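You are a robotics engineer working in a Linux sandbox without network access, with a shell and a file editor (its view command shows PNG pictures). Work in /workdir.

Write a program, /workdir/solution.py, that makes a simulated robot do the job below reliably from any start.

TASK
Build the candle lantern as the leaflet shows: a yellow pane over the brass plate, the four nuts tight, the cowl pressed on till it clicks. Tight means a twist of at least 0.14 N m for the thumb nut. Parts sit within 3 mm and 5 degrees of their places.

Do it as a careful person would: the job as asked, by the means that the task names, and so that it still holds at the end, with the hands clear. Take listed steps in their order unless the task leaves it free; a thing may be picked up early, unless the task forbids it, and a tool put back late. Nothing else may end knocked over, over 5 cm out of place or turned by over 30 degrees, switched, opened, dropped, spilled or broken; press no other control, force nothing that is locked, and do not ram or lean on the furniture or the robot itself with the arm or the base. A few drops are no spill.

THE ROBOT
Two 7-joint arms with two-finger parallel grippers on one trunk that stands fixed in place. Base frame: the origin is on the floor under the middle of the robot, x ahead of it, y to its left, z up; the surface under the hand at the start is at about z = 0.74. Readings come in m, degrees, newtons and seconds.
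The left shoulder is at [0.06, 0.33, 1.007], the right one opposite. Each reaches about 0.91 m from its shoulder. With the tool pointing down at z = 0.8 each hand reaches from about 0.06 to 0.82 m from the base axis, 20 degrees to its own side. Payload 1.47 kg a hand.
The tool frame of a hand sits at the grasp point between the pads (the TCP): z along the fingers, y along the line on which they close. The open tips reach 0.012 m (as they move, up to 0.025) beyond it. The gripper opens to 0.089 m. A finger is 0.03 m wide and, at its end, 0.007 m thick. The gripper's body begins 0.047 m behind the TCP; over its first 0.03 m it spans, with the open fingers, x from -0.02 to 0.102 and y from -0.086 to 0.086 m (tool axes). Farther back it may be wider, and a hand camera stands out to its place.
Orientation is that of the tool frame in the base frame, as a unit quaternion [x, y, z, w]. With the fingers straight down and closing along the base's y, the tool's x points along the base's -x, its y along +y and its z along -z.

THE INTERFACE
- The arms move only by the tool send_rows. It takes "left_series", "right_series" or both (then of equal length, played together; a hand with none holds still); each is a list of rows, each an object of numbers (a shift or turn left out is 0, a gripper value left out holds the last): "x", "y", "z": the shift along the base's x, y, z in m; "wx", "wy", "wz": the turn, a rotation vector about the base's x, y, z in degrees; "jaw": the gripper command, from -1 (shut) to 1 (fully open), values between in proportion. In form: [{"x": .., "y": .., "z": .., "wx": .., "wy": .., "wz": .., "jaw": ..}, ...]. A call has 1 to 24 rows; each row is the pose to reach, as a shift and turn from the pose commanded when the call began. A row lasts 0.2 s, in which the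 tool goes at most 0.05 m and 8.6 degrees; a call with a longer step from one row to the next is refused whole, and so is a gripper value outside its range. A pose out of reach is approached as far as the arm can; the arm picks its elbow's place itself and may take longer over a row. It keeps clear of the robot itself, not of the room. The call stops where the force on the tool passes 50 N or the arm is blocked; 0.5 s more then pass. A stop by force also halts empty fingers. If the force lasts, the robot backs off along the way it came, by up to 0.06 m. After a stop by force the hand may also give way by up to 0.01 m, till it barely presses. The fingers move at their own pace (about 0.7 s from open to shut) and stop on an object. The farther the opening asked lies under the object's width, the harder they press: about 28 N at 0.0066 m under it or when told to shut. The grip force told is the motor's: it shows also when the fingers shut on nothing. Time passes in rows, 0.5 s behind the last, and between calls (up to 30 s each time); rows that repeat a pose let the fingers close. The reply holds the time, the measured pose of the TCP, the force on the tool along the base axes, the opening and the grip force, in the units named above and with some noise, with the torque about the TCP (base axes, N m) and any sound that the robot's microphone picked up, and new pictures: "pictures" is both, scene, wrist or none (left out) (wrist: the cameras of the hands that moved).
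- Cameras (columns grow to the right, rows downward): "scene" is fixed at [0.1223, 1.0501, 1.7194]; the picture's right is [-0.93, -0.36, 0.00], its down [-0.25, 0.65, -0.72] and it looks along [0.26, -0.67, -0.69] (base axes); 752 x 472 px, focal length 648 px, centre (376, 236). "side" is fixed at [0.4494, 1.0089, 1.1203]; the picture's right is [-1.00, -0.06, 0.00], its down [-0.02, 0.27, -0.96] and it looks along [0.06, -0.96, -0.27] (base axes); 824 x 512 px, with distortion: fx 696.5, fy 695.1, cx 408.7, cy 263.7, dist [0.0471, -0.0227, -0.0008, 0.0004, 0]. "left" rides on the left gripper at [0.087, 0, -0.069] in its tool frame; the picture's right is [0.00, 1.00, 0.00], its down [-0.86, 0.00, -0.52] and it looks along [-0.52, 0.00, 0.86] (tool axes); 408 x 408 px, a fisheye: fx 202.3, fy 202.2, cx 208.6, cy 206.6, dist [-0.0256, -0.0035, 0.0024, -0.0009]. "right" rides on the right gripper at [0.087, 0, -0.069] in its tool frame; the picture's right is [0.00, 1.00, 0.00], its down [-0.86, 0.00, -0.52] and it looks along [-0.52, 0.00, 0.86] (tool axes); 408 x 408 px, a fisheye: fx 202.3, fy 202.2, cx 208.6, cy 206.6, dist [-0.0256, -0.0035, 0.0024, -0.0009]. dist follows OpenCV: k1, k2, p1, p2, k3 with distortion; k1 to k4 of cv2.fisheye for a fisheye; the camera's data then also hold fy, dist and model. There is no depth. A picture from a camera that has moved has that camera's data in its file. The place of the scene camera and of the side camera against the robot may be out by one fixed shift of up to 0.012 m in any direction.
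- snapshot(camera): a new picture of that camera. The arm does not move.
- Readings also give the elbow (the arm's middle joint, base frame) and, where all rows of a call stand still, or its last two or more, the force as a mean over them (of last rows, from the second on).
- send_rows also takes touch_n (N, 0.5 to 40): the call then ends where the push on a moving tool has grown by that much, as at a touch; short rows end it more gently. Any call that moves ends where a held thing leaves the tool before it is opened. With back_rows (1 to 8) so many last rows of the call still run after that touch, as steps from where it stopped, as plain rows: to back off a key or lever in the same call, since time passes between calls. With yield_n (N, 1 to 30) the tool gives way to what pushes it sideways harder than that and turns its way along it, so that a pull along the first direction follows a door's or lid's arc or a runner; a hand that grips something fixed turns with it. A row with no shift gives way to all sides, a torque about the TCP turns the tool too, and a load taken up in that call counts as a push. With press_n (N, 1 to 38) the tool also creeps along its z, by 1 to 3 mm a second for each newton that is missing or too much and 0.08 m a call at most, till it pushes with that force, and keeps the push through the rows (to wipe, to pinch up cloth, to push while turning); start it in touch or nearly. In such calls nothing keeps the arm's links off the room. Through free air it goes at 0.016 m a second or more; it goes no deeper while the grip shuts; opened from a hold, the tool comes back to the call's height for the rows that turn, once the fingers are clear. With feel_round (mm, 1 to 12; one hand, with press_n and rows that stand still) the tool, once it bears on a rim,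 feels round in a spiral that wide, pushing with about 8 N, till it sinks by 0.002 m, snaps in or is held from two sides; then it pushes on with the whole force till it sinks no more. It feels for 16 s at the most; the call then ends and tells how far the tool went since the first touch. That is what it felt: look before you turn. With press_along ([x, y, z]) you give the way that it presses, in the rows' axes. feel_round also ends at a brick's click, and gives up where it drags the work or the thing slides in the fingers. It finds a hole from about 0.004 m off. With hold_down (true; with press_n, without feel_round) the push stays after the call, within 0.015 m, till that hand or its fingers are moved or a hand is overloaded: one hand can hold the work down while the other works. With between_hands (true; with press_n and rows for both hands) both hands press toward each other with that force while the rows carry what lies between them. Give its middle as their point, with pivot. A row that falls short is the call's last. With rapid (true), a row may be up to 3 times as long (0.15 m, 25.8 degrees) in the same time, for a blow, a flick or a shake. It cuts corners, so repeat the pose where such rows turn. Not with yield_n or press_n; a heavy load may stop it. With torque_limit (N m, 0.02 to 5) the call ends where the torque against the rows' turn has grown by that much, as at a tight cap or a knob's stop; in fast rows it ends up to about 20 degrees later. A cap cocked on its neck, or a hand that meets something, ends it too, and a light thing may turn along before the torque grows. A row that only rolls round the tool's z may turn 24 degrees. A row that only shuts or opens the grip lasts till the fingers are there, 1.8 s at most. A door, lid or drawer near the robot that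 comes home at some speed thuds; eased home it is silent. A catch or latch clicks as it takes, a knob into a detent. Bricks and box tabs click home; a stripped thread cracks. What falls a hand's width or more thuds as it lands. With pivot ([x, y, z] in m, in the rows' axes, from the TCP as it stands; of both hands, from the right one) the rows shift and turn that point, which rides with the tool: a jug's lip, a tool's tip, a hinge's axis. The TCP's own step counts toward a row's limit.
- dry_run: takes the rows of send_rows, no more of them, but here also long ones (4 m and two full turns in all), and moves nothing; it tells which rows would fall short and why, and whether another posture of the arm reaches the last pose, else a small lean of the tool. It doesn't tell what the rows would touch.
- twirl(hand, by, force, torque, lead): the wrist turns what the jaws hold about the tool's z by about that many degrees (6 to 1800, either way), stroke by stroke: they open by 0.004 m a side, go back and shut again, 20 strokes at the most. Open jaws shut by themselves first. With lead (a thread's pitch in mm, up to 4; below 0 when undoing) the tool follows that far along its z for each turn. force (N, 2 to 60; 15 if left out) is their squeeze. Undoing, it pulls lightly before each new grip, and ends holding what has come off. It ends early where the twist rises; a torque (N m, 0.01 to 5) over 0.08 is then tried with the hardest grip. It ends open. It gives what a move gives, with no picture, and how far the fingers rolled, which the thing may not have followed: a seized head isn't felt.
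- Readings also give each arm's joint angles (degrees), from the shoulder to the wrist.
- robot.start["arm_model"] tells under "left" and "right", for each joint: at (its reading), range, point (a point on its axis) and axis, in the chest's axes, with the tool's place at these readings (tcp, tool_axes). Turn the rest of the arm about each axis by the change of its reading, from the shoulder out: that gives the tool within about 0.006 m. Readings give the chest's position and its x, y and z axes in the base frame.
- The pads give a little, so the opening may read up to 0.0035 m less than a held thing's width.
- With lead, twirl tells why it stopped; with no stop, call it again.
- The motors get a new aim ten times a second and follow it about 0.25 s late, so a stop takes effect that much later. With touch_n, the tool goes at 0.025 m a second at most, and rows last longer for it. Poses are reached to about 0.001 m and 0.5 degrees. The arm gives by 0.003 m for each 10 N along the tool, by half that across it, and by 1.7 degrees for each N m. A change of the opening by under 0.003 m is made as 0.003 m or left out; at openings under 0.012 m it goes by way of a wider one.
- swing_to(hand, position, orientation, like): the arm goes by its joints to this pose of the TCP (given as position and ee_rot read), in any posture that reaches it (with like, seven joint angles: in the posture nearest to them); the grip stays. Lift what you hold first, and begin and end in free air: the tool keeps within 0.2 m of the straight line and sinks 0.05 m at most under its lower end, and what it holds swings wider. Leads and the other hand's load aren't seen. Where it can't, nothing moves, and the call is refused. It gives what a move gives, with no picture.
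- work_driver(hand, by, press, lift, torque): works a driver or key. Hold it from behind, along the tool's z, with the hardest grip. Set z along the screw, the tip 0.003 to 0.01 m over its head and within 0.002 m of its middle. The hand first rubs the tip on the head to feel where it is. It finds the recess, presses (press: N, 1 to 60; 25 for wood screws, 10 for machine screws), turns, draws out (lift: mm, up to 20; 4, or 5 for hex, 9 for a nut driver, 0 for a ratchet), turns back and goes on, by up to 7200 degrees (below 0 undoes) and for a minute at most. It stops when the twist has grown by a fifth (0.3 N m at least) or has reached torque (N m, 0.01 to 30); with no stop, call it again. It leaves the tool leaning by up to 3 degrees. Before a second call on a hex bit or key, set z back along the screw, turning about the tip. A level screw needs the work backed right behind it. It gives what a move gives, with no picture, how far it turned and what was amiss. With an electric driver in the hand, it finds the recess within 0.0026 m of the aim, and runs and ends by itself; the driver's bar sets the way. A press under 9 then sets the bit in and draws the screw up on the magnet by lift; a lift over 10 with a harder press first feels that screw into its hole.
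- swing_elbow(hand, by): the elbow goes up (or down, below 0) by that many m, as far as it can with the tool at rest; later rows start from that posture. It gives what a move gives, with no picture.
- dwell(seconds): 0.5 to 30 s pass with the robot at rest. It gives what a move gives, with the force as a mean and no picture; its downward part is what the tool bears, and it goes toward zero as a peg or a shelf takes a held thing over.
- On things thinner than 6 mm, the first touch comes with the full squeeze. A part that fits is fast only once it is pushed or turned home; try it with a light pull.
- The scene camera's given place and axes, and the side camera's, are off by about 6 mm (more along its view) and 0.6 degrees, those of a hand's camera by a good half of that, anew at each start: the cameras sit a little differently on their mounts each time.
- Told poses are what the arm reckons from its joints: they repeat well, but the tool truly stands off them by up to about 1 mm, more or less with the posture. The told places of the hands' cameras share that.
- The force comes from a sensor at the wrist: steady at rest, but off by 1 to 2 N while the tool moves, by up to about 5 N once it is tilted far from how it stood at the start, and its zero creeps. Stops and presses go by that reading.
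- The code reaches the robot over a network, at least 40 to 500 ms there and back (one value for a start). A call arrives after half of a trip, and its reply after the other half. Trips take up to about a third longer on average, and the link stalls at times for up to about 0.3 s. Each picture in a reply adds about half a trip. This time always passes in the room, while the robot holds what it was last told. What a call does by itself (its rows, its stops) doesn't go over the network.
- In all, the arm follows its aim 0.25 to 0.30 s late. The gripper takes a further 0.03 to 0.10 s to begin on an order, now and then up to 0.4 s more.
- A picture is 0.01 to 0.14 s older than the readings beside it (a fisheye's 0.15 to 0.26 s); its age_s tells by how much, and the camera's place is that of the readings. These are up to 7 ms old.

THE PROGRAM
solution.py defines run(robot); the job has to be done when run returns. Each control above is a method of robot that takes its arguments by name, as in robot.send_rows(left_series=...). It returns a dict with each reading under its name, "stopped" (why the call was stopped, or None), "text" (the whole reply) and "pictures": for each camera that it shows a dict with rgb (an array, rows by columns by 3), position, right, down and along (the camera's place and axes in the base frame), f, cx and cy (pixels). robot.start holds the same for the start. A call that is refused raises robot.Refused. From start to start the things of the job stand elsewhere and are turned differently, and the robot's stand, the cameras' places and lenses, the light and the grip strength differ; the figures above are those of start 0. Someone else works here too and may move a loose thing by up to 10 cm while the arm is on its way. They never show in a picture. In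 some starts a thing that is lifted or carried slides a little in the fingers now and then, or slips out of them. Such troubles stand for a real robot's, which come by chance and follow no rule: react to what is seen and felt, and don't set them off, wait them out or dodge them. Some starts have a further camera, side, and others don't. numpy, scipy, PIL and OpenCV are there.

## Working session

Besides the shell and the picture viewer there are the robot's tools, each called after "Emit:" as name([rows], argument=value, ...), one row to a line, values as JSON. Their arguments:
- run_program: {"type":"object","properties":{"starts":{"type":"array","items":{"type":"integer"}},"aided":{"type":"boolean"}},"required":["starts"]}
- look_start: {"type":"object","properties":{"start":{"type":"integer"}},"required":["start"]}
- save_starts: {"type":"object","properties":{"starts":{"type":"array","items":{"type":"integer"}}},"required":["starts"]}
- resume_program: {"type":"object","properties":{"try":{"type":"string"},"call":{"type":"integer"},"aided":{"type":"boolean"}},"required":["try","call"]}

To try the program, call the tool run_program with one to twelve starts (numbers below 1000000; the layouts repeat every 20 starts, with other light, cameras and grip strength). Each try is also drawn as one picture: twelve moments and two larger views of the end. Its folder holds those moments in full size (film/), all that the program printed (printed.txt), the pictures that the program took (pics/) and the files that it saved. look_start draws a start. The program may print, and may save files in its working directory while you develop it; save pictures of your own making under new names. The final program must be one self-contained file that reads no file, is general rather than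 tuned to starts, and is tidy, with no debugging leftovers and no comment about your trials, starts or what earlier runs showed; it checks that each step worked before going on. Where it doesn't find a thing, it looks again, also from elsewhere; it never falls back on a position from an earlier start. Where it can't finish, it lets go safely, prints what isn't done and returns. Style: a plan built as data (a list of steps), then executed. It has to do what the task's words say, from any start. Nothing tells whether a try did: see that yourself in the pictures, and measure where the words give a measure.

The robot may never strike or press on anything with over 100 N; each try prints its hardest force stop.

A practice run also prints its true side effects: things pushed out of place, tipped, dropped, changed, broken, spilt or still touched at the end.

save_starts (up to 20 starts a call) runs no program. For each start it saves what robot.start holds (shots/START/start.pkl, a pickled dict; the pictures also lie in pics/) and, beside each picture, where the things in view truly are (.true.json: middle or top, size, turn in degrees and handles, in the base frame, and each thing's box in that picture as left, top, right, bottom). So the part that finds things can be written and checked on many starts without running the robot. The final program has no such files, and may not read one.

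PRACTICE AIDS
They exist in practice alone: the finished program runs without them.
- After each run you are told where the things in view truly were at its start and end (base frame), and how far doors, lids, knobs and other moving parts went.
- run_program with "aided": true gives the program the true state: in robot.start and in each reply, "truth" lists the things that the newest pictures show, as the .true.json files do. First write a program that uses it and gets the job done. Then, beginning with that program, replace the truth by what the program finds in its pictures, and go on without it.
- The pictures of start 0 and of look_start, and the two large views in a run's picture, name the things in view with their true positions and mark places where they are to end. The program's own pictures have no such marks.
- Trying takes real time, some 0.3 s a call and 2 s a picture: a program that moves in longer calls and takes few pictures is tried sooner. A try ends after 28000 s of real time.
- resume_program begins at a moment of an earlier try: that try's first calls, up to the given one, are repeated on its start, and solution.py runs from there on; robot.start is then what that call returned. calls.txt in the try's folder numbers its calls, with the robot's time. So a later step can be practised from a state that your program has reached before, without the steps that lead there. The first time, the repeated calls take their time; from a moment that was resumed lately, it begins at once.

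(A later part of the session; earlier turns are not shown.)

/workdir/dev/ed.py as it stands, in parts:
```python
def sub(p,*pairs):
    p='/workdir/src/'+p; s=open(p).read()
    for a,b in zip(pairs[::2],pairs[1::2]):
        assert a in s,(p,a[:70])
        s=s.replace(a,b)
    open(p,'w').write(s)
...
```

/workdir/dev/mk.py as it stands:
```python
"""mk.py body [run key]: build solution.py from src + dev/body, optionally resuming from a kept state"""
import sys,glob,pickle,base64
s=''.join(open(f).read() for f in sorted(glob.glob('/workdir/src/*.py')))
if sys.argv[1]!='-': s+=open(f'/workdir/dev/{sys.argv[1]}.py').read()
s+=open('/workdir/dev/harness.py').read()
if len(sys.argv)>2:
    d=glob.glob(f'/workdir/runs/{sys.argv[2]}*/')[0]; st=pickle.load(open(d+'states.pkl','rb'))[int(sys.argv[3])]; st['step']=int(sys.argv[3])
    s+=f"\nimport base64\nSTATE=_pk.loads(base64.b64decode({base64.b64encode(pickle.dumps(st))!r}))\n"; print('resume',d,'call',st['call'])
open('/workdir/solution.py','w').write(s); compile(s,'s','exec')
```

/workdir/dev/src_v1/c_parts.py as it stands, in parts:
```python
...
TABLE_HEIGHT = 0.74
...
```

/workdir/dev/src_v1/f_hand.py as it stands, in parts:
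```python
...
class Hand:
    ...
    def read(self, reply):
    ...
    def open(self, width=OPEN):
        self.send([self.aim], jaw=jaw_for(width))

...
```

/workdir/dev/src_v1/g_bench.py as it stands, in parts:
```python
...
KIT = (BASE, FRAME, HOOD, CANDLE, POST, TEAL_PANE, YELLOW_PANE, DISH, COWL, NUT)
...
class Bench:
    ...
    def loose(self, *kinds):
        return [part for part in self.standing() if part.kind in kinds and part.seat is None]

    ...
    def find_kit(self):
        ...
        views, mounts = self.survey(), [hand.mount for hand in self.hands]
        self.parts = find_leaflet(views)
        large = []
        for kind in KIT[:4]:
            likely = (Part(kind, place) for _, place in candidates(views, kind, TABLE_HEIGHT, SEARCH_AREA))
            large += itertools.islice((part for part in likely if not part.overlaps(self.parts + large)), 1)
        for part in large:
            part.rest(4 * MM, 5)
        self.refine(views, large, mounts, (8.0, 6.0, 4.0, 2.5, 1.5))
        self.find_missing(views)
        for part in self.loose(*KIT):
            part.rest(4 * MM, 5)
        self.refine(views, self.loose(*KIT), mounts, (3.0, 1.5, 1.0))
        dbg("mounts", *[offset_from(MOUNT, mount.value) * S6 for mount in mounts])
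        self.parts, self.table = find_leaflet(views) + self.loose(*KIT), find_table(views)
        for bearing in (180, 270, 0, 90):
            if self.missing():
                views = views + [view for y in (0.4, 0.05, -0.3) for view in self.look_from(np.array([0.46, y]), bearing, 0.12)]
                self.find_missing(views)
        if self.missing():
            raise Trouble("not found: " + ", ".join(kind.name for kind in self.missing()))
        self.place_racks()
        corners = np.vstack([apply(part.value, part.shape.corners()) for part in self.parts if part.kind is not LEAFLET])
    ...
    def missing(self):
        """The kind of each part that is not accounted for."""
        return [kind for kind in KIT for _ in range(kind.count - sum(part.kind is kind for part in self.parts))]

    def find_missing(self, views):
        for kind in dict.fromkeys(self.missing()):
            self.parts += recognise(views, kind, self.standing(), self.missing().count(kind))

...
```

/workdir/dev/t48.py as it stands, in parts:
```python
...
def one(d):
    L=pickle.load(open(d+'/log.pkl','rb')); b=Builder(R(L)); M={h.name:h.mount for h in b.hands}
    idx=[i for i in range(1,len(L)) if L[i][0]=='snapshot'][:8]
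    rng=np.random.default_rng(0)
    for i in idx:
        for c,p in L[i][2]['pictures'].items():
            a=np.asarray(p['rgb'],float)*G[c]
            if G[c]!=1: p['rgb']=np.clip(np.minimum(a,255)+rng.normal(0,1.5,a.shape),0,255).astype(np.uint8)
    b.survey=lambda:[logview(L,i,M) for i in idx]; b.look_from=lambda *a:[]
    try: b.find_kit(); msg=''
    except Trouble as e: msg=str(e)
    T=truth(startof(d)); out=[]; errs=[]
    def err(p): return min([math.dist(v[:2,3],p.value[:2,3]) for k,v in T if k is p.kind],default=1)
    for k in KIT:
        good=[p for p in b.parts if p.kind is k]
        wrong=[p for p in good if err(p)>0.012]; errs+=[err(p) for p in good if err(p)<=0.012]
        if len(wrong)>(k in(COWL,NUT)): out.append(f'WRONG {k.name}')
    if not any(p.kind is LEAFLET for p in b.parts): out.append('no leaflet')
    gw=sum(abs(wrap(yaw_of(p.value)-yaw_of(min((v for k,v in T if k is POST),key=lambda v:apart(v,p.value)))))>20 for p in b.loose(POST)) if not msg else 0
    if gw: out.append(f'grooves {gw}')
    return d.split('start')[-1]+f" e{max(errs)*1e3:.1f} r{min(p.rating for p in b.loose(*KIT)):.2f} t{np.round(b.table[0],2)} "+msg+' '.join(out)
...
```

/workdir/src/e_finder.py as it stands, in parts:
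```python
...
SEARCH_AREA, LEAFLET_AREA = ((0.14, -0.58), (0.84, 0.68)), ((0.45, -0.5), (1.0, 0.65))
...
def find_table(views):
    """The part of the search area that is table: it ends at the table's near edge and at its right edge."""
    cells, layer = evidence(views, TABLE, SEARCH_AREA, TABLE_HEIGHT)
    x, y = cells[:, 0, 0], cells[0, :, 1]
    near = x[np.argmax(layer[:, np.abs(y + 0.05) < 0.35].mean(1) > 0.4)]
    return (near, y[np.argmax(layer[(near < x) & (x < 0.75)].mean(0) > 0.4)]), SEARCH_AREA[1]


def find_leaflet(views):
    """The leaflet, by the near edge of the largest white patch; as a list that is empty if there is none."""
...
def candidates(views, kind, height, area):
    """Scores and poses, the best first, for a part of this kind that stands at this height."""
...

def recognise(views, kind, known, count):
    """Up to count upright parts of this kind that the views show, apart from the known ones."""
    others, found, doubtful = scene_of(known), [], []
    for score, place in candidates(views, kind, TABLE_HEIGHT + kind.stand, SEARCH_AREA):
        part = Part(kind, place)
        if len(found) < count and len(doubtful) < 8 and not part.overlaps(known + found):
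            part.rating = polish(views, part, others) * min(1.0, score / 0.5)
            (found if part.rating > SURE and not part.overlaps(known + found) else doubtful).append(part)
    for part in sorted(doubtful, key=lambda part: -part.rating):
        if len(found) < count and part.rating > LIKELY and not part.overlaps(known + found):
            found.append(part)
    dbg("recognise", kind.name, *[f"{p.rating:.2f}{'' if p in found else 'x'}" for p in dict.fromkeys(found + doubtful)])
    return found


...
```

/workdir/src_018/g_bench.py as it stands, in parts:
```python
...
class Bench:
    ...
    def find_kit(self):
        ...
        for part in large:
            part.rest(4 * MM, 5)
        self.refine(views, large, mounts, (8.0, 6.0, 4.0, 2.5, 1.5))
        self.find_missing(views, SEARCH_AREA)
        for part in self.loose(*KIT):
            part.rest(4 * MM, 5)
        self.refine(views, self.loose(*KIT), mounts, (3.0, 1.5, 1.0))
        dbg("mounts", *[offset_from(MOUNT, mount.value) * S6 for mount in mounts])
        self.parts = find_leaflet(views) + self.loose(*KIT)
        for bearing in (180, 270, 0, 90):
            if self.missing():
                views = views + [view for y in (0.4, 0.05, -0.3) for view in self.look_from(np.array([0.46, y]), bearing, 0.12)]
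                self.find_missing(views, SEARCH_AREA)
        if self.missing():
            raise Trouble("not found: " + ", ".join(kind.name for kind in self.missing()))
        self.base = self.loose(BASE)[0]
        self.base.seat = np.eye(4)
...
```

```bash
cd /workdir; grep -n "recognise\|find_table\|self.table" src/*.py | cut -c1-190; python - <<'E'
exec(open('/workdir/dev/ed.py').read())
sub('e_finder.py','def recognise(views, kind, known, count):','def recognise(views, kind, known, count, area):',
 'candidates(views, kind, TABLE_HEIGHT + kind.stand, SEARCH_AREA)','candidates(views, kind, TABLE_HEIGHT + kind.stand, area)',
 'Up to count upright parts of this kind that the views show, apart','Up to count upright parts of this kind that the views show in the area, apart')
sub('g_bench.py','self.missing().count(kind))','self.missing().count(kind), self.table)',
 '''(8.0, 6.0, 4.0, 2.5, 1.5))
        self.find_missing(views)''','''(8.0, 6.0, 4.0, 2.5, 1.5))
        self.table = find_table(views)
        self.find_missing(views)''',
 'self.parts, self.table = find_leaflet(views) + self.loose(*KIT), find_table(views)','self.parts = find_leaflet(views) + self.loose(*KIT)')
E
ls -d runs/*/log.pkl | cut -c6-8 | uniq -c | tr '\n' ' '; timeout 560 python dev/t48.py 1 1 026 027 028 029 | tr '|' '\n' | awk '{e=substr($2,2)+0; if (NR==1 || e>4 || $0 ~ /WRONG|not found|grooves|leaflet/) print}'
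```

```text
src/c_parts.py:154:    """A sort of part: how it is recognised, and how it is gripped."""
src/d_vision.py:60:        spots = self.table_pixels()
src/e_finder.py:69:def find_table(views):
src/e_finder.py:160:def recognise(views, kind, known, count):
src/e_finder.py:171:    dbg("recognise", kind.name, *[f"{p.rating:.2f}{'' if p in found else 'x'}" for p in dict.fromkeys(found + doubtful)])
src/g_bench.py:24:        self.table = SEARCH_AREA
src/g_bench.py:154:        self.parts, self.table = find_leaflet(views) + self.loose(*KIT), find_table(views)
src/g_bench.py:173:            self.parts += recognise(views, kind, self.standing(), self.missing().count(kind))
src/g_bench.py:260:        for area in ([] if spot is None else [area_around(spot, 0.2)]) + [self.table]:
src/g_bench.py:261:            views = self.survey() if area is self.table else self.look_around(spot)
src/g_bench.py:264:                part = hunt(views, kind, self.standing(), area, self.table)
src/g_bench.py:267:                    part = hunt(closer, kind, self.standing(), area_around(part.middle, 0.1), self.table, [part.value])
src/h_builder.py:267:            return min(free, 0.2 + cv2.pointPolygonTest(self.field, tuple(spot[:2]), True), *(spot[:2] - self.table[0]))
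      1 002       1 003       1 004       1 005       6 006       1 007       1 008       1 009       1 010       1 011       1 012      10 013       4 014       1 015       1 016      12 017      12 018       1 019       8 020       6 021       4 022      10 023      12 024      12 025      12 026      12 027      12 028      12 029 {'left': 1.0, 'right': 1.0} 114 e1.9 r0.38 t[ 0.18 -0.58]  
 159 e9.0 r0.43 t[ 0.23 -0.58]  
 161 e4.9 r0.30 t[ 0.24 -0.58]  
```

```bash
cd /workdir; grep -n "self.table" src/g_bench.py | head -4; cat > dev/x5.py <<'E'

_look=Hand.look
def _which(robot):
    return int(np.asarray(robot.start['pictures']['scene']['rgb']).sum())%5
class _Bright:
    def __init__(s,robot,gain): s.robot,s.gain,s.rng=robot,gain,np.random.default_rng(0)
    def snapshot(s,camera):
        r=s.robot.snapshot(camera=camera); p=r['pictures'][camera]
        a=np.minimum(np.asarray(p['rgb'],float)*s.gain,255)
        p['rgb']=np.clip(a+s.rng.normal(0,1.5,a.shape),0,255).astype(np.uint8)
        return r
def _lk(hand):
    robot=hand.robot
    if not hasattr(hand,'gain'):
        hand.gain=[{'left':1.65},{'right':1.65},{'left':1.65},{'right':1.65},{'left':1.45,'right':0.6}][_which(robot)].get(hand.name)
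        if hand.gain: print('gain',hand.name,hand.gain)
    if not hand.gain: return _look(hand)
    hand.robot=_Bright(robot,hand.gain)
    try: return _look(hand)
    finally: hand.robot=robot
Hand.look=_lk
E
python dev/mk.py x5; timeout 560 python dev/t48.py 1 1 017 018 023 024 025 | tr '|' '\n' | awk '{e=substr($2,2)+0; if (NR==1 || e>4 || $0 ~ /WRONG|not found|grooves|leaflet/) print}'; SRC=dev/src_v1 python dev/t48.py 1 1 028_start159
```

```text
24:        self.table = SEARCH_AREA
149:        self.table = find_table(views)
174:            self.parts += recognise(views, kind, self.standing(), self.missing().count(kind), self.table)
261:        for area in ([] if spot is None else [area_around(spot, 0.2)]) + [self.table]:
{'left': 1.0, 'right': 1.0} 159 e9.0 r0.43 t[ 0.23 -0.58] multiprocessing.pool.RemoteTraceback: 
"""
Traceback (most recent call last):
  File "/workdir/dev/t48.py", line 20, in one
    try: b.find_kit(); msg=''
         ~~~~~~~~~~^^
  File "<string>", line 144, in find_kit
  File "<string>", line 109, in candidates
cv2.error: OpenCV(4.12.0) :-1: error: (-5:Bad argument) in function 'filter2D'
> Overload resolution failed:
>  - src is not a numpy array, neither a scalar
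>  - Expected Ptr<cv::UMat> for argument 'src'

"""

The above exception was the direct cause of the following exception:

Traceback (most recent call last):
  File "/workdir/dev/t48.py", line 34, in <module>
    with mp.Pool(2) as p: print(G,' | '.join(p.map(one,ds)),flush=True)
                                             ~~~~~^^^^^^^^
cv2.error: OpenCV(4.12.0) :-1: error: (-5:Bad argument) in function 'filter2D'
> Overload resolution failed:
>  - src is not a numpy array, neither a scalar
>  - Expected Ptr<cv::UMat> for argument 'src'
```

```bash
cd /workdir; python - <<'E'
s=open('dev/t48.py').read()
s=s.replace("    rng=np.random.default_rng(0)\n","    if len(idx)<8: return d+f' SKIPPED {len(idx)} pictures'\n    rng=np.random.default_rng(0)\n")
open('dev/t48.py','w').write(s)
E
timeout 570 python dev/t48.py 1 1 017 018 023 024 025 | tr '|' '\n' | awk '{e=substr($2,2)+0; n++; if (NR==1 || e>4 || $0 ~ /WRONG|not found|grooves|leaflet|SKIP/) print} END{print n}'
```

```text
{'left': 1.0, 'right': 1.0} 44 e1.1 r0.37 t[ 0.24 -0.58]  
 /workdir/runs/017_start45 SKIPPED 0 pictures 
 59 e9.3 r0.40 t[ 0.23 -0.58]  
 80 e1.1 r0.39 t[ 0.28 -0.51] grooves 1 
 81 e7.0 r0.25 t[ 0.24 -0.58] 
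58
```

```bash
cd /workdir; SRC=dev/src_v1 python dev/t48.py 1 1 023_start80 023_start81; tail -c 300 solution.py | head -3; grep -c "_Bright" solution.py
```

```text
{'left': 1.0, 'right': 1.0} 80 e1.1 r0.39 t[ 0.28 -0.51] grooves 1 | 81 e1.6 r0.26 t[ 0.24 -0.58] 

        _pk.dump(REC.log,open('log.pkl','wb')); _pk.dump(_STATES,open('states.pkl','wb')); open('dbg.txt','w').write("\n".join(_LOG)+"\n"); print('SLID',sum('SLID' in l for l in _LOG),'hops',sum('lowered' in l for l in _LOG),'calls',REC.n,'real',round(_tm.time()-t),'cpu',round(_tm.process_time()))
2
```

Emit:
run_program(starts=[218,260,261,262,265,267,270,274])

```text
start 218: the program ran to its end; ended at 1165 s after 526 calls; force stops 0; side effects: none; picture: runs/036_start218/film.png
truly, at the start (base frame, m): lantern base middle [0.4, 0.136, 0.802], turned -17.0 degrees; candle dish middle [0.412, -0.06, 0.748], turned 176.0 degrees; stub candle middle [0.677, 0.178, 0.762], turned -150.0 degrees; grooved post middle [0.336, 0.406, 0.795], turned -75.0 degrees; yellow pane middle [0.439, 0.369, 0.791], turned -93.0 degrees; grooved post middle [0.35, 0.358, 0.795], turned 105.0 degrees; teal pane middle [0.474, 0.367, 0.791], turned -93.0 degrees; grooved post middle [0.363, 0.31, 0.795], turned 15.0 degrees; yellow pane middle [0.543, 0.363, 0.791], turned -93.0 degrees; grooved post middle [0.376, 0.261, 0.795], turned -75.0 degrees; teal pane middle [0.509, 0.365, 0.791], turned -93.0 degrees; top frame middle [0.561, -0.064, 0.745], turned -13.0 degrees; copper hood middle [0.755, -0.239, 0.765], turned 101.0 degrees; thumb nut middle [0.412, -0.171, 0.747], turned -78.0 degrees; thumb nut middle [0.601, 0.192, 0.747], turned 163.0 degrees; thumb nut middle [0.514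, 0.093, 0.747], turned -34.0 degrees
truly, at the end (base frame, m): lantern base middle [0.4, 0.136, 0.802], turned -17.0 degrees; candle dish middle [0.412, -0.06, 0.748], turned 176.0 degrees; stub candle middle [0.677, 0.178, 0.762], turned -150.0 degrees; grooved post middle [0.336, 0.406, 0.795], turned -75.0 degrees; yellow pane middle [0.439, 0.369, 0.791], turned -93.0 degrees; grooved post middle [0.35, 0.358, 0.795], turned 105.0 degrees; teal pane middle [0.474, 0.367, 0.791], turned -93.0 degrees; grooved post middle [0.363, 0.31, 0.795], turned 15.0 degrees; yellow pane middle [0.543, 0.363, 0.791], turned -93.0 degrees; grooved post middle [0.376, 0.261, 0.795], turned -75.0 degrees; teal pane middle [0.509, 0.365, 0.791], turned -93.0 degrees; top frame middle [0.561, -0.064, 0.745], turned -13.0 degrees; copper hood middle [0.755, -0.239, 0.765], turned 101.0 degrees; thumb nut middle [0.412, -0.171, 0.747], turned -78.0 degrees; thumb nut middle [0.601, 0.192, 0.747], turned 163.0 degrees; thumb nut middle [0.514, 0.093, 0.747], turned -34.0 degrees
gain right 1.65
Trouble in step 'the parts found': not found: base, frame, hood, candle, cowl, nut, nut.
Trouble in step 'the parts found': not found: base, frame, hood, candle, cowl, nut, nut, nut.
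Trouble in step 'the parts found': not found: base, frame, hood, candle, cowl, nut, nut.
Trouble in step 'the parts found': not found: base, frame, hood, candle, cowl, nut, nut, nut.
Trouble in step 'the parts found': not found: base, frame, hood, candle, cowl, nut, nut, nut.
Trouble in step 'the parts found': not found: base, frame, hood, candle, cowl, nut, nut, nut.
Trouble in step 'the parts found': not found: base, frame, hood, candle, cowl, nut, nut, nut.
Trouble in step 'the parts found': not found: base, frame, hood, candle, cowl, nut, nut, nut.
Stopped, as not found: base, frame, hood, candle, cowl, nut, nut, nut. Not done: the parts found; the base within reach, its brass plate found; the dish into the recess; the candle into the dish; post 1 over its rod; post 2 over its rod; post 3 over its rod; post 4 over its rod; yellow pane 1 into its grooves; yellow pane 2 into its grooves; teal pane 1 into its grooves; teal pane 2 into its grooves; the frame over the rods; nut 1 onto its rod; nut 1 tight; nut 2 onto its rod; nut 2 tight; nut 3 onto its rod; nut 3 tight; nut 4 onto its rod; nut 4 tight; the hood into the frame; the cowl onto the chimney; the cowl clicked home
SLID 0 hops 0 calls 526 real 587 cpu 137

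start 260: the program ran to its end; ended at 1611 s after 862 calls; force stops 0; side effects: none; picture: runs/036_start260/film.png
truly, at the start (base frame, m): lantern base middle [0.506, 0.211, 0.802], turned -80.0 degrees; candle dish middle [0.318, 0.106, 0.748], turned 151.0 degrees; stub candle middle [0.363, 0.032, 0.762], turned 137.0 degrees; grooved post middle [0.336, 0.442, 0.795], turned -72.0 degrees; yellow pane middle [0.452, 0.389, 0.791], turned -94.0 degrees; grooved post middle [0.352, 0.395, 0.795], turned 108.0 degrees; teal pane middle [0.487, 0.387, 0.791], turned -94.0 degrees; grooved post middle [0.367, 0.347, 0.795], turned 18.0 degrees; yellow pane middle [0.557, 0.382, 0.791], turned -94.0 degrees; grooved post middle [0.383, 0.3, 0.795], turned -72.0 degrees; teal pane middle [0.522, 0.384, 0.791], turned -94.0 degrees; top frame middle [0.596, -0.027, 0.745], turned -164.0 degrees; copper hood middle [0.346, -0.211, 0.765], turned 93.0 degrees; thumb nut middle [0.564, -0.146, 0.747], turned 83.0 degrees; thumb nut middle [0.56, -0.218, 0.747], turned -64.0 degrees; thumb nut middle [0.451, 0.039, 0.747], turned -175.0 degrees
truly, at the end (base frame, m): lantern base middle [0.511, 0.207, 0.802], turned -84.0 degrees; candle dish middle [0.511, 0.206, 0.761], turned -173.0 degrees; stub candle middle [0.511, 0.206, 0.779], turned 173.0 degrees; grooved post middle [0.552, 0.258, 0.798], turned -174.0 degrees; yellow pane middle [0.465, 0.202, 0.799], turned 96.0 degrees; grooved post middle [0.562, 0.166, 0.798], turned 96.0 degrees; teal pane middle [0.516, 0.161, 0.799], turned -174.0 degrees; grooved post middle [0.47, 0.156, 0.798], turned 6.0 degrees; yellow pane middle [0.557, 0.212, 0.799], turned 96.0 degrees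; grooved post middle [0.46, 0.248, 0.798], turned -83.0 degrees; teal pane middle [0.506, 0.253, 0.799], turned -175.0 degrees; top frame middle [0.511, 0.207, 0.848], turned -174.0 degrees; copper hood middle [0.511, 0.207, 0.871], turned 96.0 degrees; thumb nut middle [0.561, 0.166, 0.86], turned 28.0 degrees; thumb nut middle [0.47, 0.157, 0.86], turned -31.0 degrees; thumb nut middle [0.46, 0.248, 0.86], turned -141.0 degrees
gain right 1.65
Trouble in step 'nut 4 onto its rod': the nut is not where it was.
SLID 0 hops 31 calls 862 real 1072 cpu 108

start 261: the program ran to its end; ended at 2018 s after 976 calls; force stops 0; side effects: none; picture: runs/036_start261/film.png
truly, at the start (base frame, m): lantern base middle [0.718, 0.059, 0.802], turned -64.0 degrees; candle dish middle [0.495, 0.025, 0.748], turned 112.0 degrees; stub candle middle [0.672, -0.319, 0.762], turned -106.0 degrees; grooved post middle [0.472, 0.363, 0.795], turned -79.0 degrees; yellow pane middle [0.604, 0.236, 0.791], turned -103.0 degrees; grooved post middle [0.482, 0.314, 0.795], turned 101.0 degrees; teal pane middle [0.638, 0.227, 0.791], turned -103.0 degrees; grooved post middle [0.492, 0.265, 0.795], turned 11.0 degrees; yellow pane middle [0.706, 0.211, 0.791], turned -103.0 degrees; grooved post middle [0.502, 0.216, 0.795], turned -79.0 degrees; teal pane middle [0.672, 0.219, 0.791], turned -103.0 degrees; top frame middle [0.665, -0.138, 0.745], turned -67.0 degrees; copper hood middle [0.487, -0.335, 0.765], turned -110.0 degrees; thumb nut middle [0.474, -0.204, 0.747], turned -60.0 degrees; thumb nut middle [0.534, -0.122, 0.747], turned 23.0 degrees; thumb nut middle [0.428, 0.153, 0.747], turned -54.0 degrees
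truly, at the end (base frame, m): lantern base middle [0.604, 0.088, 0.802], turned -68.0 degrees; candle dish middle [0.604, 0.087, 0.761], turned 15.0 degrees; stub candle middle [0.604, 0.087, 0.779], turned -83.0 degrees; grooved post middle [0.543, 0.112, 0.798], turned -68.0 degrees; yellow pane middle [0.647, 0.105, 0.799], turned 112.0 degrees; grooved post middle [0.664, 0.063, 0.798], turned 112.0 degrees; teal pane middle [0.622, 0.045, 0.799], turned -158.0 degrees; grooved post middle [0.579, 0.027, 0.798], turned 23.0 degrees; yellow pane middle [0.561, 0.069, 0.799], turned 113.0 degrees; grooved post middle [0.629, 0.148, 0.798], turned -158.0 degrees; teal pane middle [0.585, 0.13, 0.799], turned -158.0 degrees; top frame middle [0.603, 0.087, 0.848], turned 23.0 degrees; copper hood middle [0.604, 0.087, 0.871], turned -66.0 degrees; thumb nut middle [0.543, 0.113, 0.86], turned -62.0 degrees; thumb nut middle [0.579, 0.027, 0.86], turned 15.0 degrees; thumb nut middle [0.664, 0.063, 0.86], turned -63.0 degrees
gain right 1.65
SLID 0 hops 38 calls 976 real 1246 cpu 125

start 262: the program ran to its end; ended at 1703 s after 882 calls; force stops 0; side effects: none; picture: runs/036_start262/film.png
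truly, at the start (base frame, m): lantern base middle [0.457, 0.171, 0.802], turned 81.0 degrees; candle dish middle [0.316, 0.041, 0.748], turned -37.0 degrees; stub candle middle [0.433, -0.208, 0.762], turned 33.0 degrees; grooved post middle [0.288, 0.472, 0.795], turned -80.0 degrees; yellow pane middle [0.47, 0.319, 0.791], turned -53.0 degrees; grooved post middle [0.297, 0.422, 0.795], turned 100.0 degrees; teal pane middle [0.498, 0.34, 0.791], turned -53.0 degrees; grooved post middle [0.306, 0.373, 0.795], turned 10.0 degrees; yellow pane middle [0.554, 0.382, 0.791], turned -53.0 degrees; grooved post middle [0.315, 0.324, 0.795], turned -80.0 degrees; teal pane middle [0.526, 0.361, 0.791], turned -53.0 degrees; top frame middle [0.474, -0.03, 0.745], turned 10.0 degrees; copper hood middle [0.33, -0.319, 0.765], turned -51.0 degrees; thumb nut middle [0.28, -0.02, 0.747], turned -104.0 degrees; thumb nut middle [0.338, -0.142, 0.747], turned -121.0 degrees; thumb nut middle [0.64, -0.146, 0.747], turned 141.0 degrees
truly, at the end (base frame, m): lantern base middle [0.469, 0.167, 0.802], turned 74.0 degrees; candle dish middle [0.467, 0.167, 0.761], turned -52.0 degrees; stub candle middle [0.468, 0.168, 0.779], turned 136.0 degrees; grooved post middle [0.5, 0.11, 0.798], turned 74.0 degrees; yellow pane middle [0.512, 0.154, 0.799], turned -106.0 degrees; grooved post middle [0.526, 0.198, 0.798], turned 163.0 degrees; teal pane middle [0.481, 0.212, 0.799], turned -17.0 degrees; grooved post middle [0.438, 0.225, 0.798], turned -107.0 degrees; yellow pane middle [0.424, 0.18, 0.799], turned -106.0 degrees; grooved post middle [0.411, 0.136, 0.798], turned -17.0 degrees; teal pane middle [0.456, 0.123, 0.799], turned -17.0 degrees; top frame middle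 [0.468, 0.167, 0.848], turned 74.0 degrees; copper hood middle [0.468, 0.166, 0.871], turned -16.0 degrees; thumb nut middle [0.412, 0.136, 0.86], turned -144.0 degrees; thumb nut middle [0.437, 0.224, 0.86], turned -113.0 degrees; thumb nut middle [0.526, 0.199, 0.86], turned -180.0 degrees
gain left 1.65
Trouble in step 'the frame over the rods': the frame is not where it was.
Trouble in step 'nut 4 onto its rod': the nut is not where it was.
SLID 0 hops 26 calls 882 real 1128 cpu 139

start 265: the program ran to its end; ended at 1927 s after 871 calls; force stops 0; side effects: none; picture: runs/036_start265/film.png
truly, at the start (base frame, m): lantern base middle [0.477, 0.109, 0.802], turned 80.0 degrees; candle dish middle [0.303, -0.055, 0.748], turned -92.0 degrees; stub candle middle [0.598, -0.167, 0.762], turned 113.0 degrees; grooved post middle [0.356, 0.265, 0.795], turned -93.0 degrees; yellow pane middle [0.486, 0.277, 0.791], turned -76.0 degrees; grooved post middle [0.354, 0.215, 0.795], turned 87.0 degrees; teal pane middle [0.52, 0.285, 0.791], turned -76.0 degrees; grooved post middle [0.352, 0.165, 0.795], turned -3.0 degrees; yellow pane middle [0.588, 0.302, 0.791], turned -76.0 degrees; grooved post middle [0.349, 0.115, 0.795], turned -93.0 degrees; teal pane middle [0.554, 0.294, 0.791], turned -76.0 degrees; top frame middle [0.472, -0.08, 0.745], turned 57.0 degrees; copper hood middle [0.308, -0.176, 0.765], turned 79.0 degrees; thumb nut middle [0.573, -0.261, 0.747], turned -136.0 degrees; thumb nut middle [0.294, -0.305, 0.747], turned 45.0 degrees; thumb nut middle [0.309, 0.017, 0.747], turned -173.0 degrees
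truly, at the end (base frame, m): lantern base middle [0.456, -0.035, 0.802], turned -164.0 degrees; candle dish middle [0.463, -0.014, 0.764], turned 41.0 degrees; stub candle middle [0.463, -0.015, 0.782], turned -152.0 degrees; grooved post middle [0.399, -0.003, 0.798], turned -74.0 degrees; yellow pane middle [0.469, -0.079, 0.799], turned 16.0 degrees; grooved post middle [0.513, -0.066, 0.798], turned 107.0 degrees; teal pane middle [0.412, -0.047, 0.799], turned 106.0 degrees; grooved post middle [0.487, 0.023, 0.798], turned -164.0 degrees; yellow pane middle [0.443, 0.01, 0.799], turned 16.0 degrees; grooved post middle [0.424, -0.092, 0.798], turned 16.0 degrees; teal pane middle [0.5, -0.023, 0.799], turned 106.0 degrees; top frame middle [0.456, -0.034, 0.848], turned -164.0 degrees; copper hood middle [0.281, -0.198, 0.765], turned 87.0 degrees; thumb nut middle [0.513, -0.066, 0.86], turned 63.0 degrees; thumb nut middle [0.425, -0.092, 0.86], turned -167.0 degrees; thumb nut middle [0.487, 0.022, 0.86], turned -127.0 degrees
gain right 1.65
Trouble in step 'nut 3 tight': the nut is not between the fingers.
Trouble in step 'nut 3 tight': the nut slipped out of the fingers.
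Trouble in step 'nut 3 tight': the nut slipped out of the fingers.
Trouble in step 'nut 3 tight': the nut is not between the fingers.
Trouble in step 'nut 3 tight': the nut slipped out of the fingers.
Trouble in step 'nut 3 tight': the nut slipped out of the fingers.
Trouble in step 'nut 3 tight': the nut slipped out of the fingers.
Trouble in step 'nut 3 tight': the nut is not between the fingers.
Stopped, as the nut is not between the fingers. Not done: nut 3 tight; nut 4 onto its rod; nut 4 tight; the hood into the frame; the cowl onto the chimney; the cowl clicked home
SLID 0 hops 21 calls 871 real 1208 cpu 207

start 267: the program ran to its end; ended at 2011 s after 1001 calls; force stops 0; side effects: none; picture: runs/036_start267/film.png
truly, at the start (base frame, m): lantern base middle [0.527, 0.12, 0.802], turned 88.0 degrees; candle dish middle [0.339, -0.022, 0.748], turned 70.0 degrees; stub candle middle [0.286, -0.255, 0.762], turned -165.0 degrees; grooved post middle [0.346, 0.296, 0.795], turned -104.0 degrees; yellow pane middle [0.418, 0.275, 0.791], turned -74.0 degrees; grooved post middle [0.334, 0.247, 0.795], turned 76.0 degrees; teal pane middle [0.452, 0.285, 0.791], turned -74.0 degrees; grooved post middle [0.322, 0.199, 0.795], turned -14.0 degrees; yellow pane middle [0.519, 0.304, 0.791], turned -74.0 degrees; grooved post middle [0.311, 0.15, 0.795], turned -104.0 degrees; teal pane middle [0.486, 0.294, 0.791], turned -74.0 degrees; top frame middle [0.521, -0.185, 0.745], turned -7.0 degrees; copper hood middle [0.593, -0.379, 0.765], turned 154.0 degrees; thumb nut middle [0.305, -0.451, 0.747], turned -127.0 degrees; thumb nut middle [0.464, -0.307, 0.747], turned -144.0 degrees; thumb nut middle [0.645, -0.167, 0.747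], turned -109.0 degrees
truly, at the end (base frame, m): lantern base middle [0.529, 0.116, 0.802], turned 85.0 degrees; candle dish middle [0.529, 0.116, 0.761], turned 96.0 degrees; stub candle middle [0.53, 0.116, 0.779], turned -109.0 degrees; grooved post middle [0.579, 0.158, 0.798], turned 175.0 degrees; yellow pane middle [0.575, 0.112, 0.799], turned -95.0 degrees; grooved post middle [0.571, 0.067, 0.798], turned 87.0 degrees; teal pane middle [0.526, 0.07, 0.799], turned -5.0 degrees; grooved post middle [0.48, 0.074, 0.798], turned -5.0 degrees; yellow pane middle [0.484, 0.12, 0.799], turned -95.0 degrees; grooved post middle [0.487, 0.166, 0.798], turned -94.0 degrees; teal pane middle [0.533, 0.163, 0.799], turned -5.0 degrees; top frame middle [0.53, 0.116, 0.848], turned -5.0 degrees; copper hood middle [0.529, 0.117, 0.871], turned 175.0 degrees; thumb nut middle [0.487, 0.166, 0.86], turned -70.0 degrees; thumb nut middle [0.48, 0.074, 0.86], turned -151.0 degrees; thumb nut middle [0.579, 0.159, 0.86], turned -73.0 degrees
gain right 1.65
Trouble in step 'nut 4 onto its rod': the nut is not where it was.
Trouble in step 'nut 4 onto its rod': the nut is not where it was.
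Trouble in step 'nut 4 onto its rod': the nut is not where it was.
Trouble in step 'nut 4 onto its rod': the nut is not where it was.
Trouble in step 'nut 4 onto its rod': the nut is not where it was.
Trouble in step 'nut 4 onto its rod': the nut is not where it was.
Trouble in step 'nut 4 onto its rod': the nut is not where it was.
SLID 0 hops 32 calls 1001 real 1391 cpu 245

start 270: the program ran to its end; ended at 769 s after 300 calls; force stops 0; side effects: none; picture: runs/036_start270/film.png
truly, at the start (base frame, m): lantern base middle [0.66, 0.191, 0.802], turned -163.0 degrees; candle dish middle [0.474, 0.222, 0.748], turned -92.0 degrees; stub candle middle [0.499, -0.085, 0.762], turned -5.0 degrees; grooved post middle [0.38, 0.53, 0.795], turned -74.0 degrees; yellow pane middle [0.524, 0.37, 0.791], turned -96.0 degrees; grooved post middle [0.394, 0.482, 0.795], turned 106.0 degrees; teal pane middle [0.559, 0.366, 0.791], turned -96.0 degrees; grooved post middle [0.408, 0.434, 0.795], turned 16.0 degrees; yellow pane middle [0.628, 0.358, 0.791], turned -96.0 degrees; grooved post middle [0.422, 0.386, 0.795], turned -74.0 degrees; teal pane middle [0.594, 0.362, 0.791], turned -96.0 degrees; top frame middle [0.655, -0.183, 0.745], turned 145.0 degrees; copper hood middle [0.611, -0.039, 0.765], turned -11.0 degrees; thumb nut middle [0.515, 0.023, 0.747], turned 72.0 degrees; thumb nut middle [0.469, 0.099, 0.747], turned -46.0 degrees; thumb nut middle [0.609, 0.067, 0.747], turned -35.0 degrees
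truly, at the end (base frame, m): lantern base middle [0.624, 0.195, 0.802], turned -163.0 degrees; candle dish middle [0.396, 0.273, 0.748], turned -69.0 degrees; stub candle middle [0.499, -0.085, 0.762], turned -5.0 degrees; grooved post middle [0.38, 0.53, 0.795], turned -74.0 degrees; yellow pane middle [0.524, 0.37, 0.791], turned -96.0 degrees; grooved post middle [0.394, 0.482, 0.795], turned 106.0 degrees; teal pane middle [0.559, 0.366, 0.791], turned -96.0 degrees; grooved post middle [0.408, 0.434, 0.795], turned 16.0 degrees; yellow pane middle [0.628, 0.358, 0.791], turned -96.0 degrees; grooved post middle [0.422, 0.386, 0.795], turned -74.0 degrees; teal pane middle [0.594, 0.362, 0.791], turned -96.0 degrees; top frame middle [0.655, -0.183, 0.745], turned 145.0 degrees; copper hood middle [0.611, -0.039, 0.765], turned -11.0 degrees; thumb nut middle [0.515, 0.023, 0.747], turned 72.0 degrees; thumb nut middle [0.469, 0.099, 0.747], turned -46.0 degrees; thumb nut middle [0.609, 0.067, 0.747], turned -35.0 degrees
gain left 1.65
Trouble in step 'the dish into the recess': the dish is not between the fingers.
Trouble in step 'the dish into the recess': the dish is not between the fingers.
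Trouble in step 'the dish into the recess': the dish is not between the fingers.
Trouble in step 'the dish into the recess': the dish is not where it was.
Trouble in step 'the dish into the recess': the dish is not where it was.
Trouble in step 'the dish into the recess': the dish is not between the fingers.
Trouble in step 'the dish into the recess': the dish is not between the fingers.
Trouble in step 'the dish into the recess': the dish is not between the fingers.
Stopped, as the dish is not between the fingers. Not done: the dish into the recess; the candle into the dish; post 1 over its rod; post 2 over its rod; post 3 over its rod; post 4 over its rod; yellow pane 1 into its grooves; yellow pane 2 into its grooves; teal pane 1 into its grooves; teal pane 2 into its grooves; the frame over the rods; nut 1 onto its rod; nut 1 tight; nut 2 onto its rod; nut 2 tight; nut 3 onto its rod; nut 3 tight; nut 4 onto its rod; nut 4 tight; the hood into the frame; the cowl onto the chimney; the cowl clicked home
SLID 0 hops 0 calls 300 real 499 cpu 170

start 274: the program ran to its end; ended at 2414 s after 1125 calls; force stops 0; side effects: none; picture: runs/036_start274/film.png
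truly, at the start (base frame, m): lantern base middle [0.564, -0.039, 0.802], turned -92.0 degrees; candle dish middle [0.396, 0.042, 0.748], turned -162.0 degrees; stub candle middle [0.314, -0.379, 0.762], turned -117.0 degrees; grooved post middle [0.239, 0.343, 0.795], turned -79.0 degrees; yellow pane middle [0.473, 0.228, 0.791], turned -128.0 degrees; grooved post middle [0.249, 0.294, 0.795], turned 101.0 degrees; teal pane middle [0.501, 0.206, 0.791], turned -128.0 degrees; grooved post middle [0.258, 0.245, 0.795], turned 11.0 degrees; yellow pane middle [0.556, 0.163, 0.791], turned -128.0 degrees; grooved post middle [0.268, 0.196, 0.795], turned -79.0 degrees; teal pane middle [0.528, 0.185, 0.791], turned -128.0 degrees; top frame middle [0.36, -0.12, 0.745], turned -91.0 degrees; copper hood middle [0.472, -0.303, 0.765], turned 19.0 degrees; thumb nut middle [0.238, -0.416, 0.747], turned -95.0 degrees; thumb nut middle [0.235, -0.053, 0.747], turned -9.0 degrees; thumb nut middle [0.396, 0.137, 0.747], turned 27.0 degrees
truly, at the end (base frame, m): lantern base middle [0.556, -0.018, 0.802], turned -96.0 degrees; candle dish middle [0.556, -0.017, 0.761], turned 150.0 degrees; stub candle middle [0.557, -0.017, 0.779], turned -174.0 degrees; grooved post middle [0.607, 0.023, 0.798], turned 174.0 degrees; yellow pane middle [0.511, -0.014, 0.799], turned 84.0 degrees; grooved post middle [0.598, -0.068, 0.798], turned 84.0 degrees; teal pane middle [0.561, 0.028, 0.799], turned 174.0 degrees; grooved post middle [0.506, -0.059, 0.798], turned -6.0 degrees; yellow pane middle [0.602, -0.023, 0.799], turned 85.0 degrees; grooved post middle [0.516, 0.032, 0.798], turned -96.0 degrees; teal pane middle [0.552, -0.064, 0.799], turned 174.0 degrees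; top frame middle [0.556, -0.018, 0.848], turned -96.0 degrees; copper hood middle [0.556, -0.018, 0.871], turned 84.0 degrees; thumb nut middle [0.607, 0.023, 0.86], turned -75.0 degrees; thumb nut middle [0.597, -0.068, 0.86], turned -78.0 degrees; thumb nut middle [0.506, -0.059, 0.86], turned -16.0 degrees
gain right 1.65
Trouble in step 'the dish into the recess': the dish is not in its place.
Trouble in step 'the dish into the recess': the dish is not in its place.
Trouble in step 'the candle into the dish': the candle is not in its place.
SLID 2 hops 27 calls 1125 real 1375 cpu 162
```

```bash
cd /workdir && ls && ls dev src && wc -l src/* && cp dev/final_v1.py solution.py && diff -r dev/src_v1 src | head -300
```

```text
dev
pics
runs
shots
solution.py
src
src_018
start0
dev:
a.png
a0.png
a1.png
b.png
c.png
colours.pkl
crop.py
dim.py
drop.py
ed.py
ends.py
eng.py
explib.py
expo.py
expo2.py
final.py
final_v1.py
found_1.pkl
found_10.pkl
found_14.pkl
found_17.pkl
found_20.pkl
found_22.pkl
found_24.pkl
found_25.pkl
found_26.pkl
found_27.pkl
found_29.pkl
found_3.pkl
found_31.pkl
found_32.pkl
found_33.pkl
found_8.pkl
harness.py
hops.py
jt.py
lay.py
lay2.py
leaf.png
lg.sh
mk.py
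mont.py
nt.sh
nuts.py
ortho.py
osheet.py
parts0.py
run0.py
run1.py
run2.py
run3.py
sc0.png
sc1.png
sc2.png
sc3.png
sc4.png
show.py
src_017
src_v1
sum.py
t1.py
t10.py
t11.py
t12.py
t13.py
t14.py
t15.py
t16.py
t17.py
t18.py
t19.py
t2.py
t20.py
t21.py
t22.py
t23.py
t24.py
t25.py
t26.py
t27.py
t28.py
t3.py
t30.py
t31.py
t32.py
t33.py
t34.py
t35.py
t36.py
t37.py
t38.py
t39.py
t4.py
t40.py
t41.py
t42.py
t43.py
t44.py
t45.py
t46.py
t47.py
t48.py
t5.py
t6.py
t7.py
t8.py
t9.py
v1.py
x1.py
x2.py
x3.py
x4.py
x5.py

src:
a_geometry.py
b_shapes.py
c_parts.py
d_vision.py
e_finder.py
e_hunt.py
f_hand.py
g_bench.py
h_builder.py
i_plan.py
   112 src/a_geometry.py
   137 src/b_shapes.py
   227 src/c_parts.py
   268 src/d_vision.py
   210 src/e_finder.py
   111 src/e_hunt.py
   214 src/f_hand.py
   273 src/g_bench.py
   626 src/h_builder.py
    55 src/i_plan.py
  2233 total
diff -r dev/src_v1/d_vision.py src/d_vision.py
18c18
< FIELD_OF_VIEW = 63.0
---
> FIELD_OF_VIEW, CLIPPED = 63.0, 248
60c60,62
<         self.rgb *= self.balance()
---
>         spots = self.table_pixels()
>         self.sound = 1.0 - self.unclip(spots).astype(np.float32)       # 0 where the colour is only a guess
>         self.rgb *= self.balance(spots)
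62,63c64,65
<     def balance(self):
<         """The gain for each colour that gives the table its usual colour."""
---
>     def table_pixels(self):
>         """The rows and columns of some pixels that look towards the table."""
67,69c69,87
<         red, green, blue = (self.rgb[pixels[:, 1], pixels[:, 0]] + 1.0).T
<         wood = (self.inside(pixels) & np.all((spots[:, :2] > TABLE_AREA[0]) & (spots[:, :2] < TABLE_AREA[1]), 1)
<                 & (abs(green / red - 0.8) < 0.11) & (abs(blue / red - 0.54) < 0.2) & (red > 90))
---
>         towards = self.inside(pixels) & np.all((spots[:, :2] > TABLE_AREA[0]) & (spots[:, :2] < TABLE_AREA[1]), 1)
>         return tuple(pixels[towards].T[::-1])
> 
>     def unclip(self, spots):
>         """If the table is overexposed, tell its green from its blue and its red from its green; returns where green is made up."""
>         known, filled = self.rgb[..., 2] < CLIPPED - 8, []
>         for channel in (1, 0):
>             light = self.rgb[..., channel]
>             cut = known & (light > CLIPPED)
>             filled.append(cut & (cut[spots].sum() > 0.2 * len(spots[0])))
>             guess = self.rgb[..., channel + 1] * COLOURS[TABLE, channel] / COLOURS[TABLE, channel + 1]
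>             light[:] = np.maximum(light, guess * filled[-1])
>             known &= filled[-1] | ~cut
>         return filled[0]
> 
>     def balance(self, spots):
>         """The gain for each colour that gives the table its usual colour."""
>         red, green, blue = (self.rgb[spots] + 1.0).T
>         wood = (abs(green / red - 0.8) < 0.11) & (abs(blue / red - 0.54) < 0.2) & (red > 90)
diff -r dev/src_v1/e_finder.py src/e_finder.py
63c63,64
<         total += weight * view.colours(pixels, view.tone(material) - 2.0 * (material != TABLE) * view.tone(TABLE), cv2.INTER_LINEAR)
---
>         bare = (material != TABLE) * view.tone(TABLE) * view.sound
>         total += weight * view.colours(pixels, view.tone(material) - 2.0 * bare, cv2.INTER_LINEAR)
129c130,131
<     return view.colours(pixels[None], view.tone(part.kind.colour), cv2.INTER_LINEAR)[0, seen]
---
>     tones, sound = (view.colours(pixels[None], image, cv2.INTER_LINEAR)[0, seen] for image in (view.tone(part.kind.colour), view.sound))
>     return np.maximum(tones, 0.5 * (1.0 - sound))
158,159c160,161
< def recognise(views, kind, known, count):
<     """Up to count upright parts of this kind that the views show, apart from the known ones."""
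---
> def recognise(views, kind, known, count, area):
>     """Up to count upright parts of this kind that the views show in the area, apart from the known ones."""
161c163
<     for score, place in candidates(views, kind, TABLE_HEIGHT + kind.stand, SEARCH_AREA):
---
>     for score, place in candidates(views, kind, TABLE_HEIGHT + kind.stand, area):
diff -r dev/src_v1/e_hunt.py src/e_hunt.py
22,23c22,23
<         tone = view.tone(colour)
<         self.view, self.gain = view, view.clear * (tone * (1.0 - 0.9 * explained) - (1.0 - tone) * (0.4 + 0.6 * view.tone(TABLE)))
---
>         tone, bare = view.tone(colour), view.tone(TABLE) * view.sound
>         self.view, self.gain = view, view.clear * (tone * (1.0 - 0.9 * explained) - (1.0 - tone) * (0.4 + 0.6 * bare))
diff -r dev/src_v1/g_bench.py src/g_bench.py
148a149
>         self.table = find_table(views)
154c155
<         self.parts, self.table = find_leaflet(views) + self.loose(*KIT), find_table(views)
---
>         self.parts = find_leaflet(views) + self.loose(*KIT)
173c174
<             self.parts += recognise(views, kind, self.standing(), self.missing().count(kind))
---
>             self.parts += recognise(views, kind, self.standing(), self.missing().count(kind), self.table)
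```

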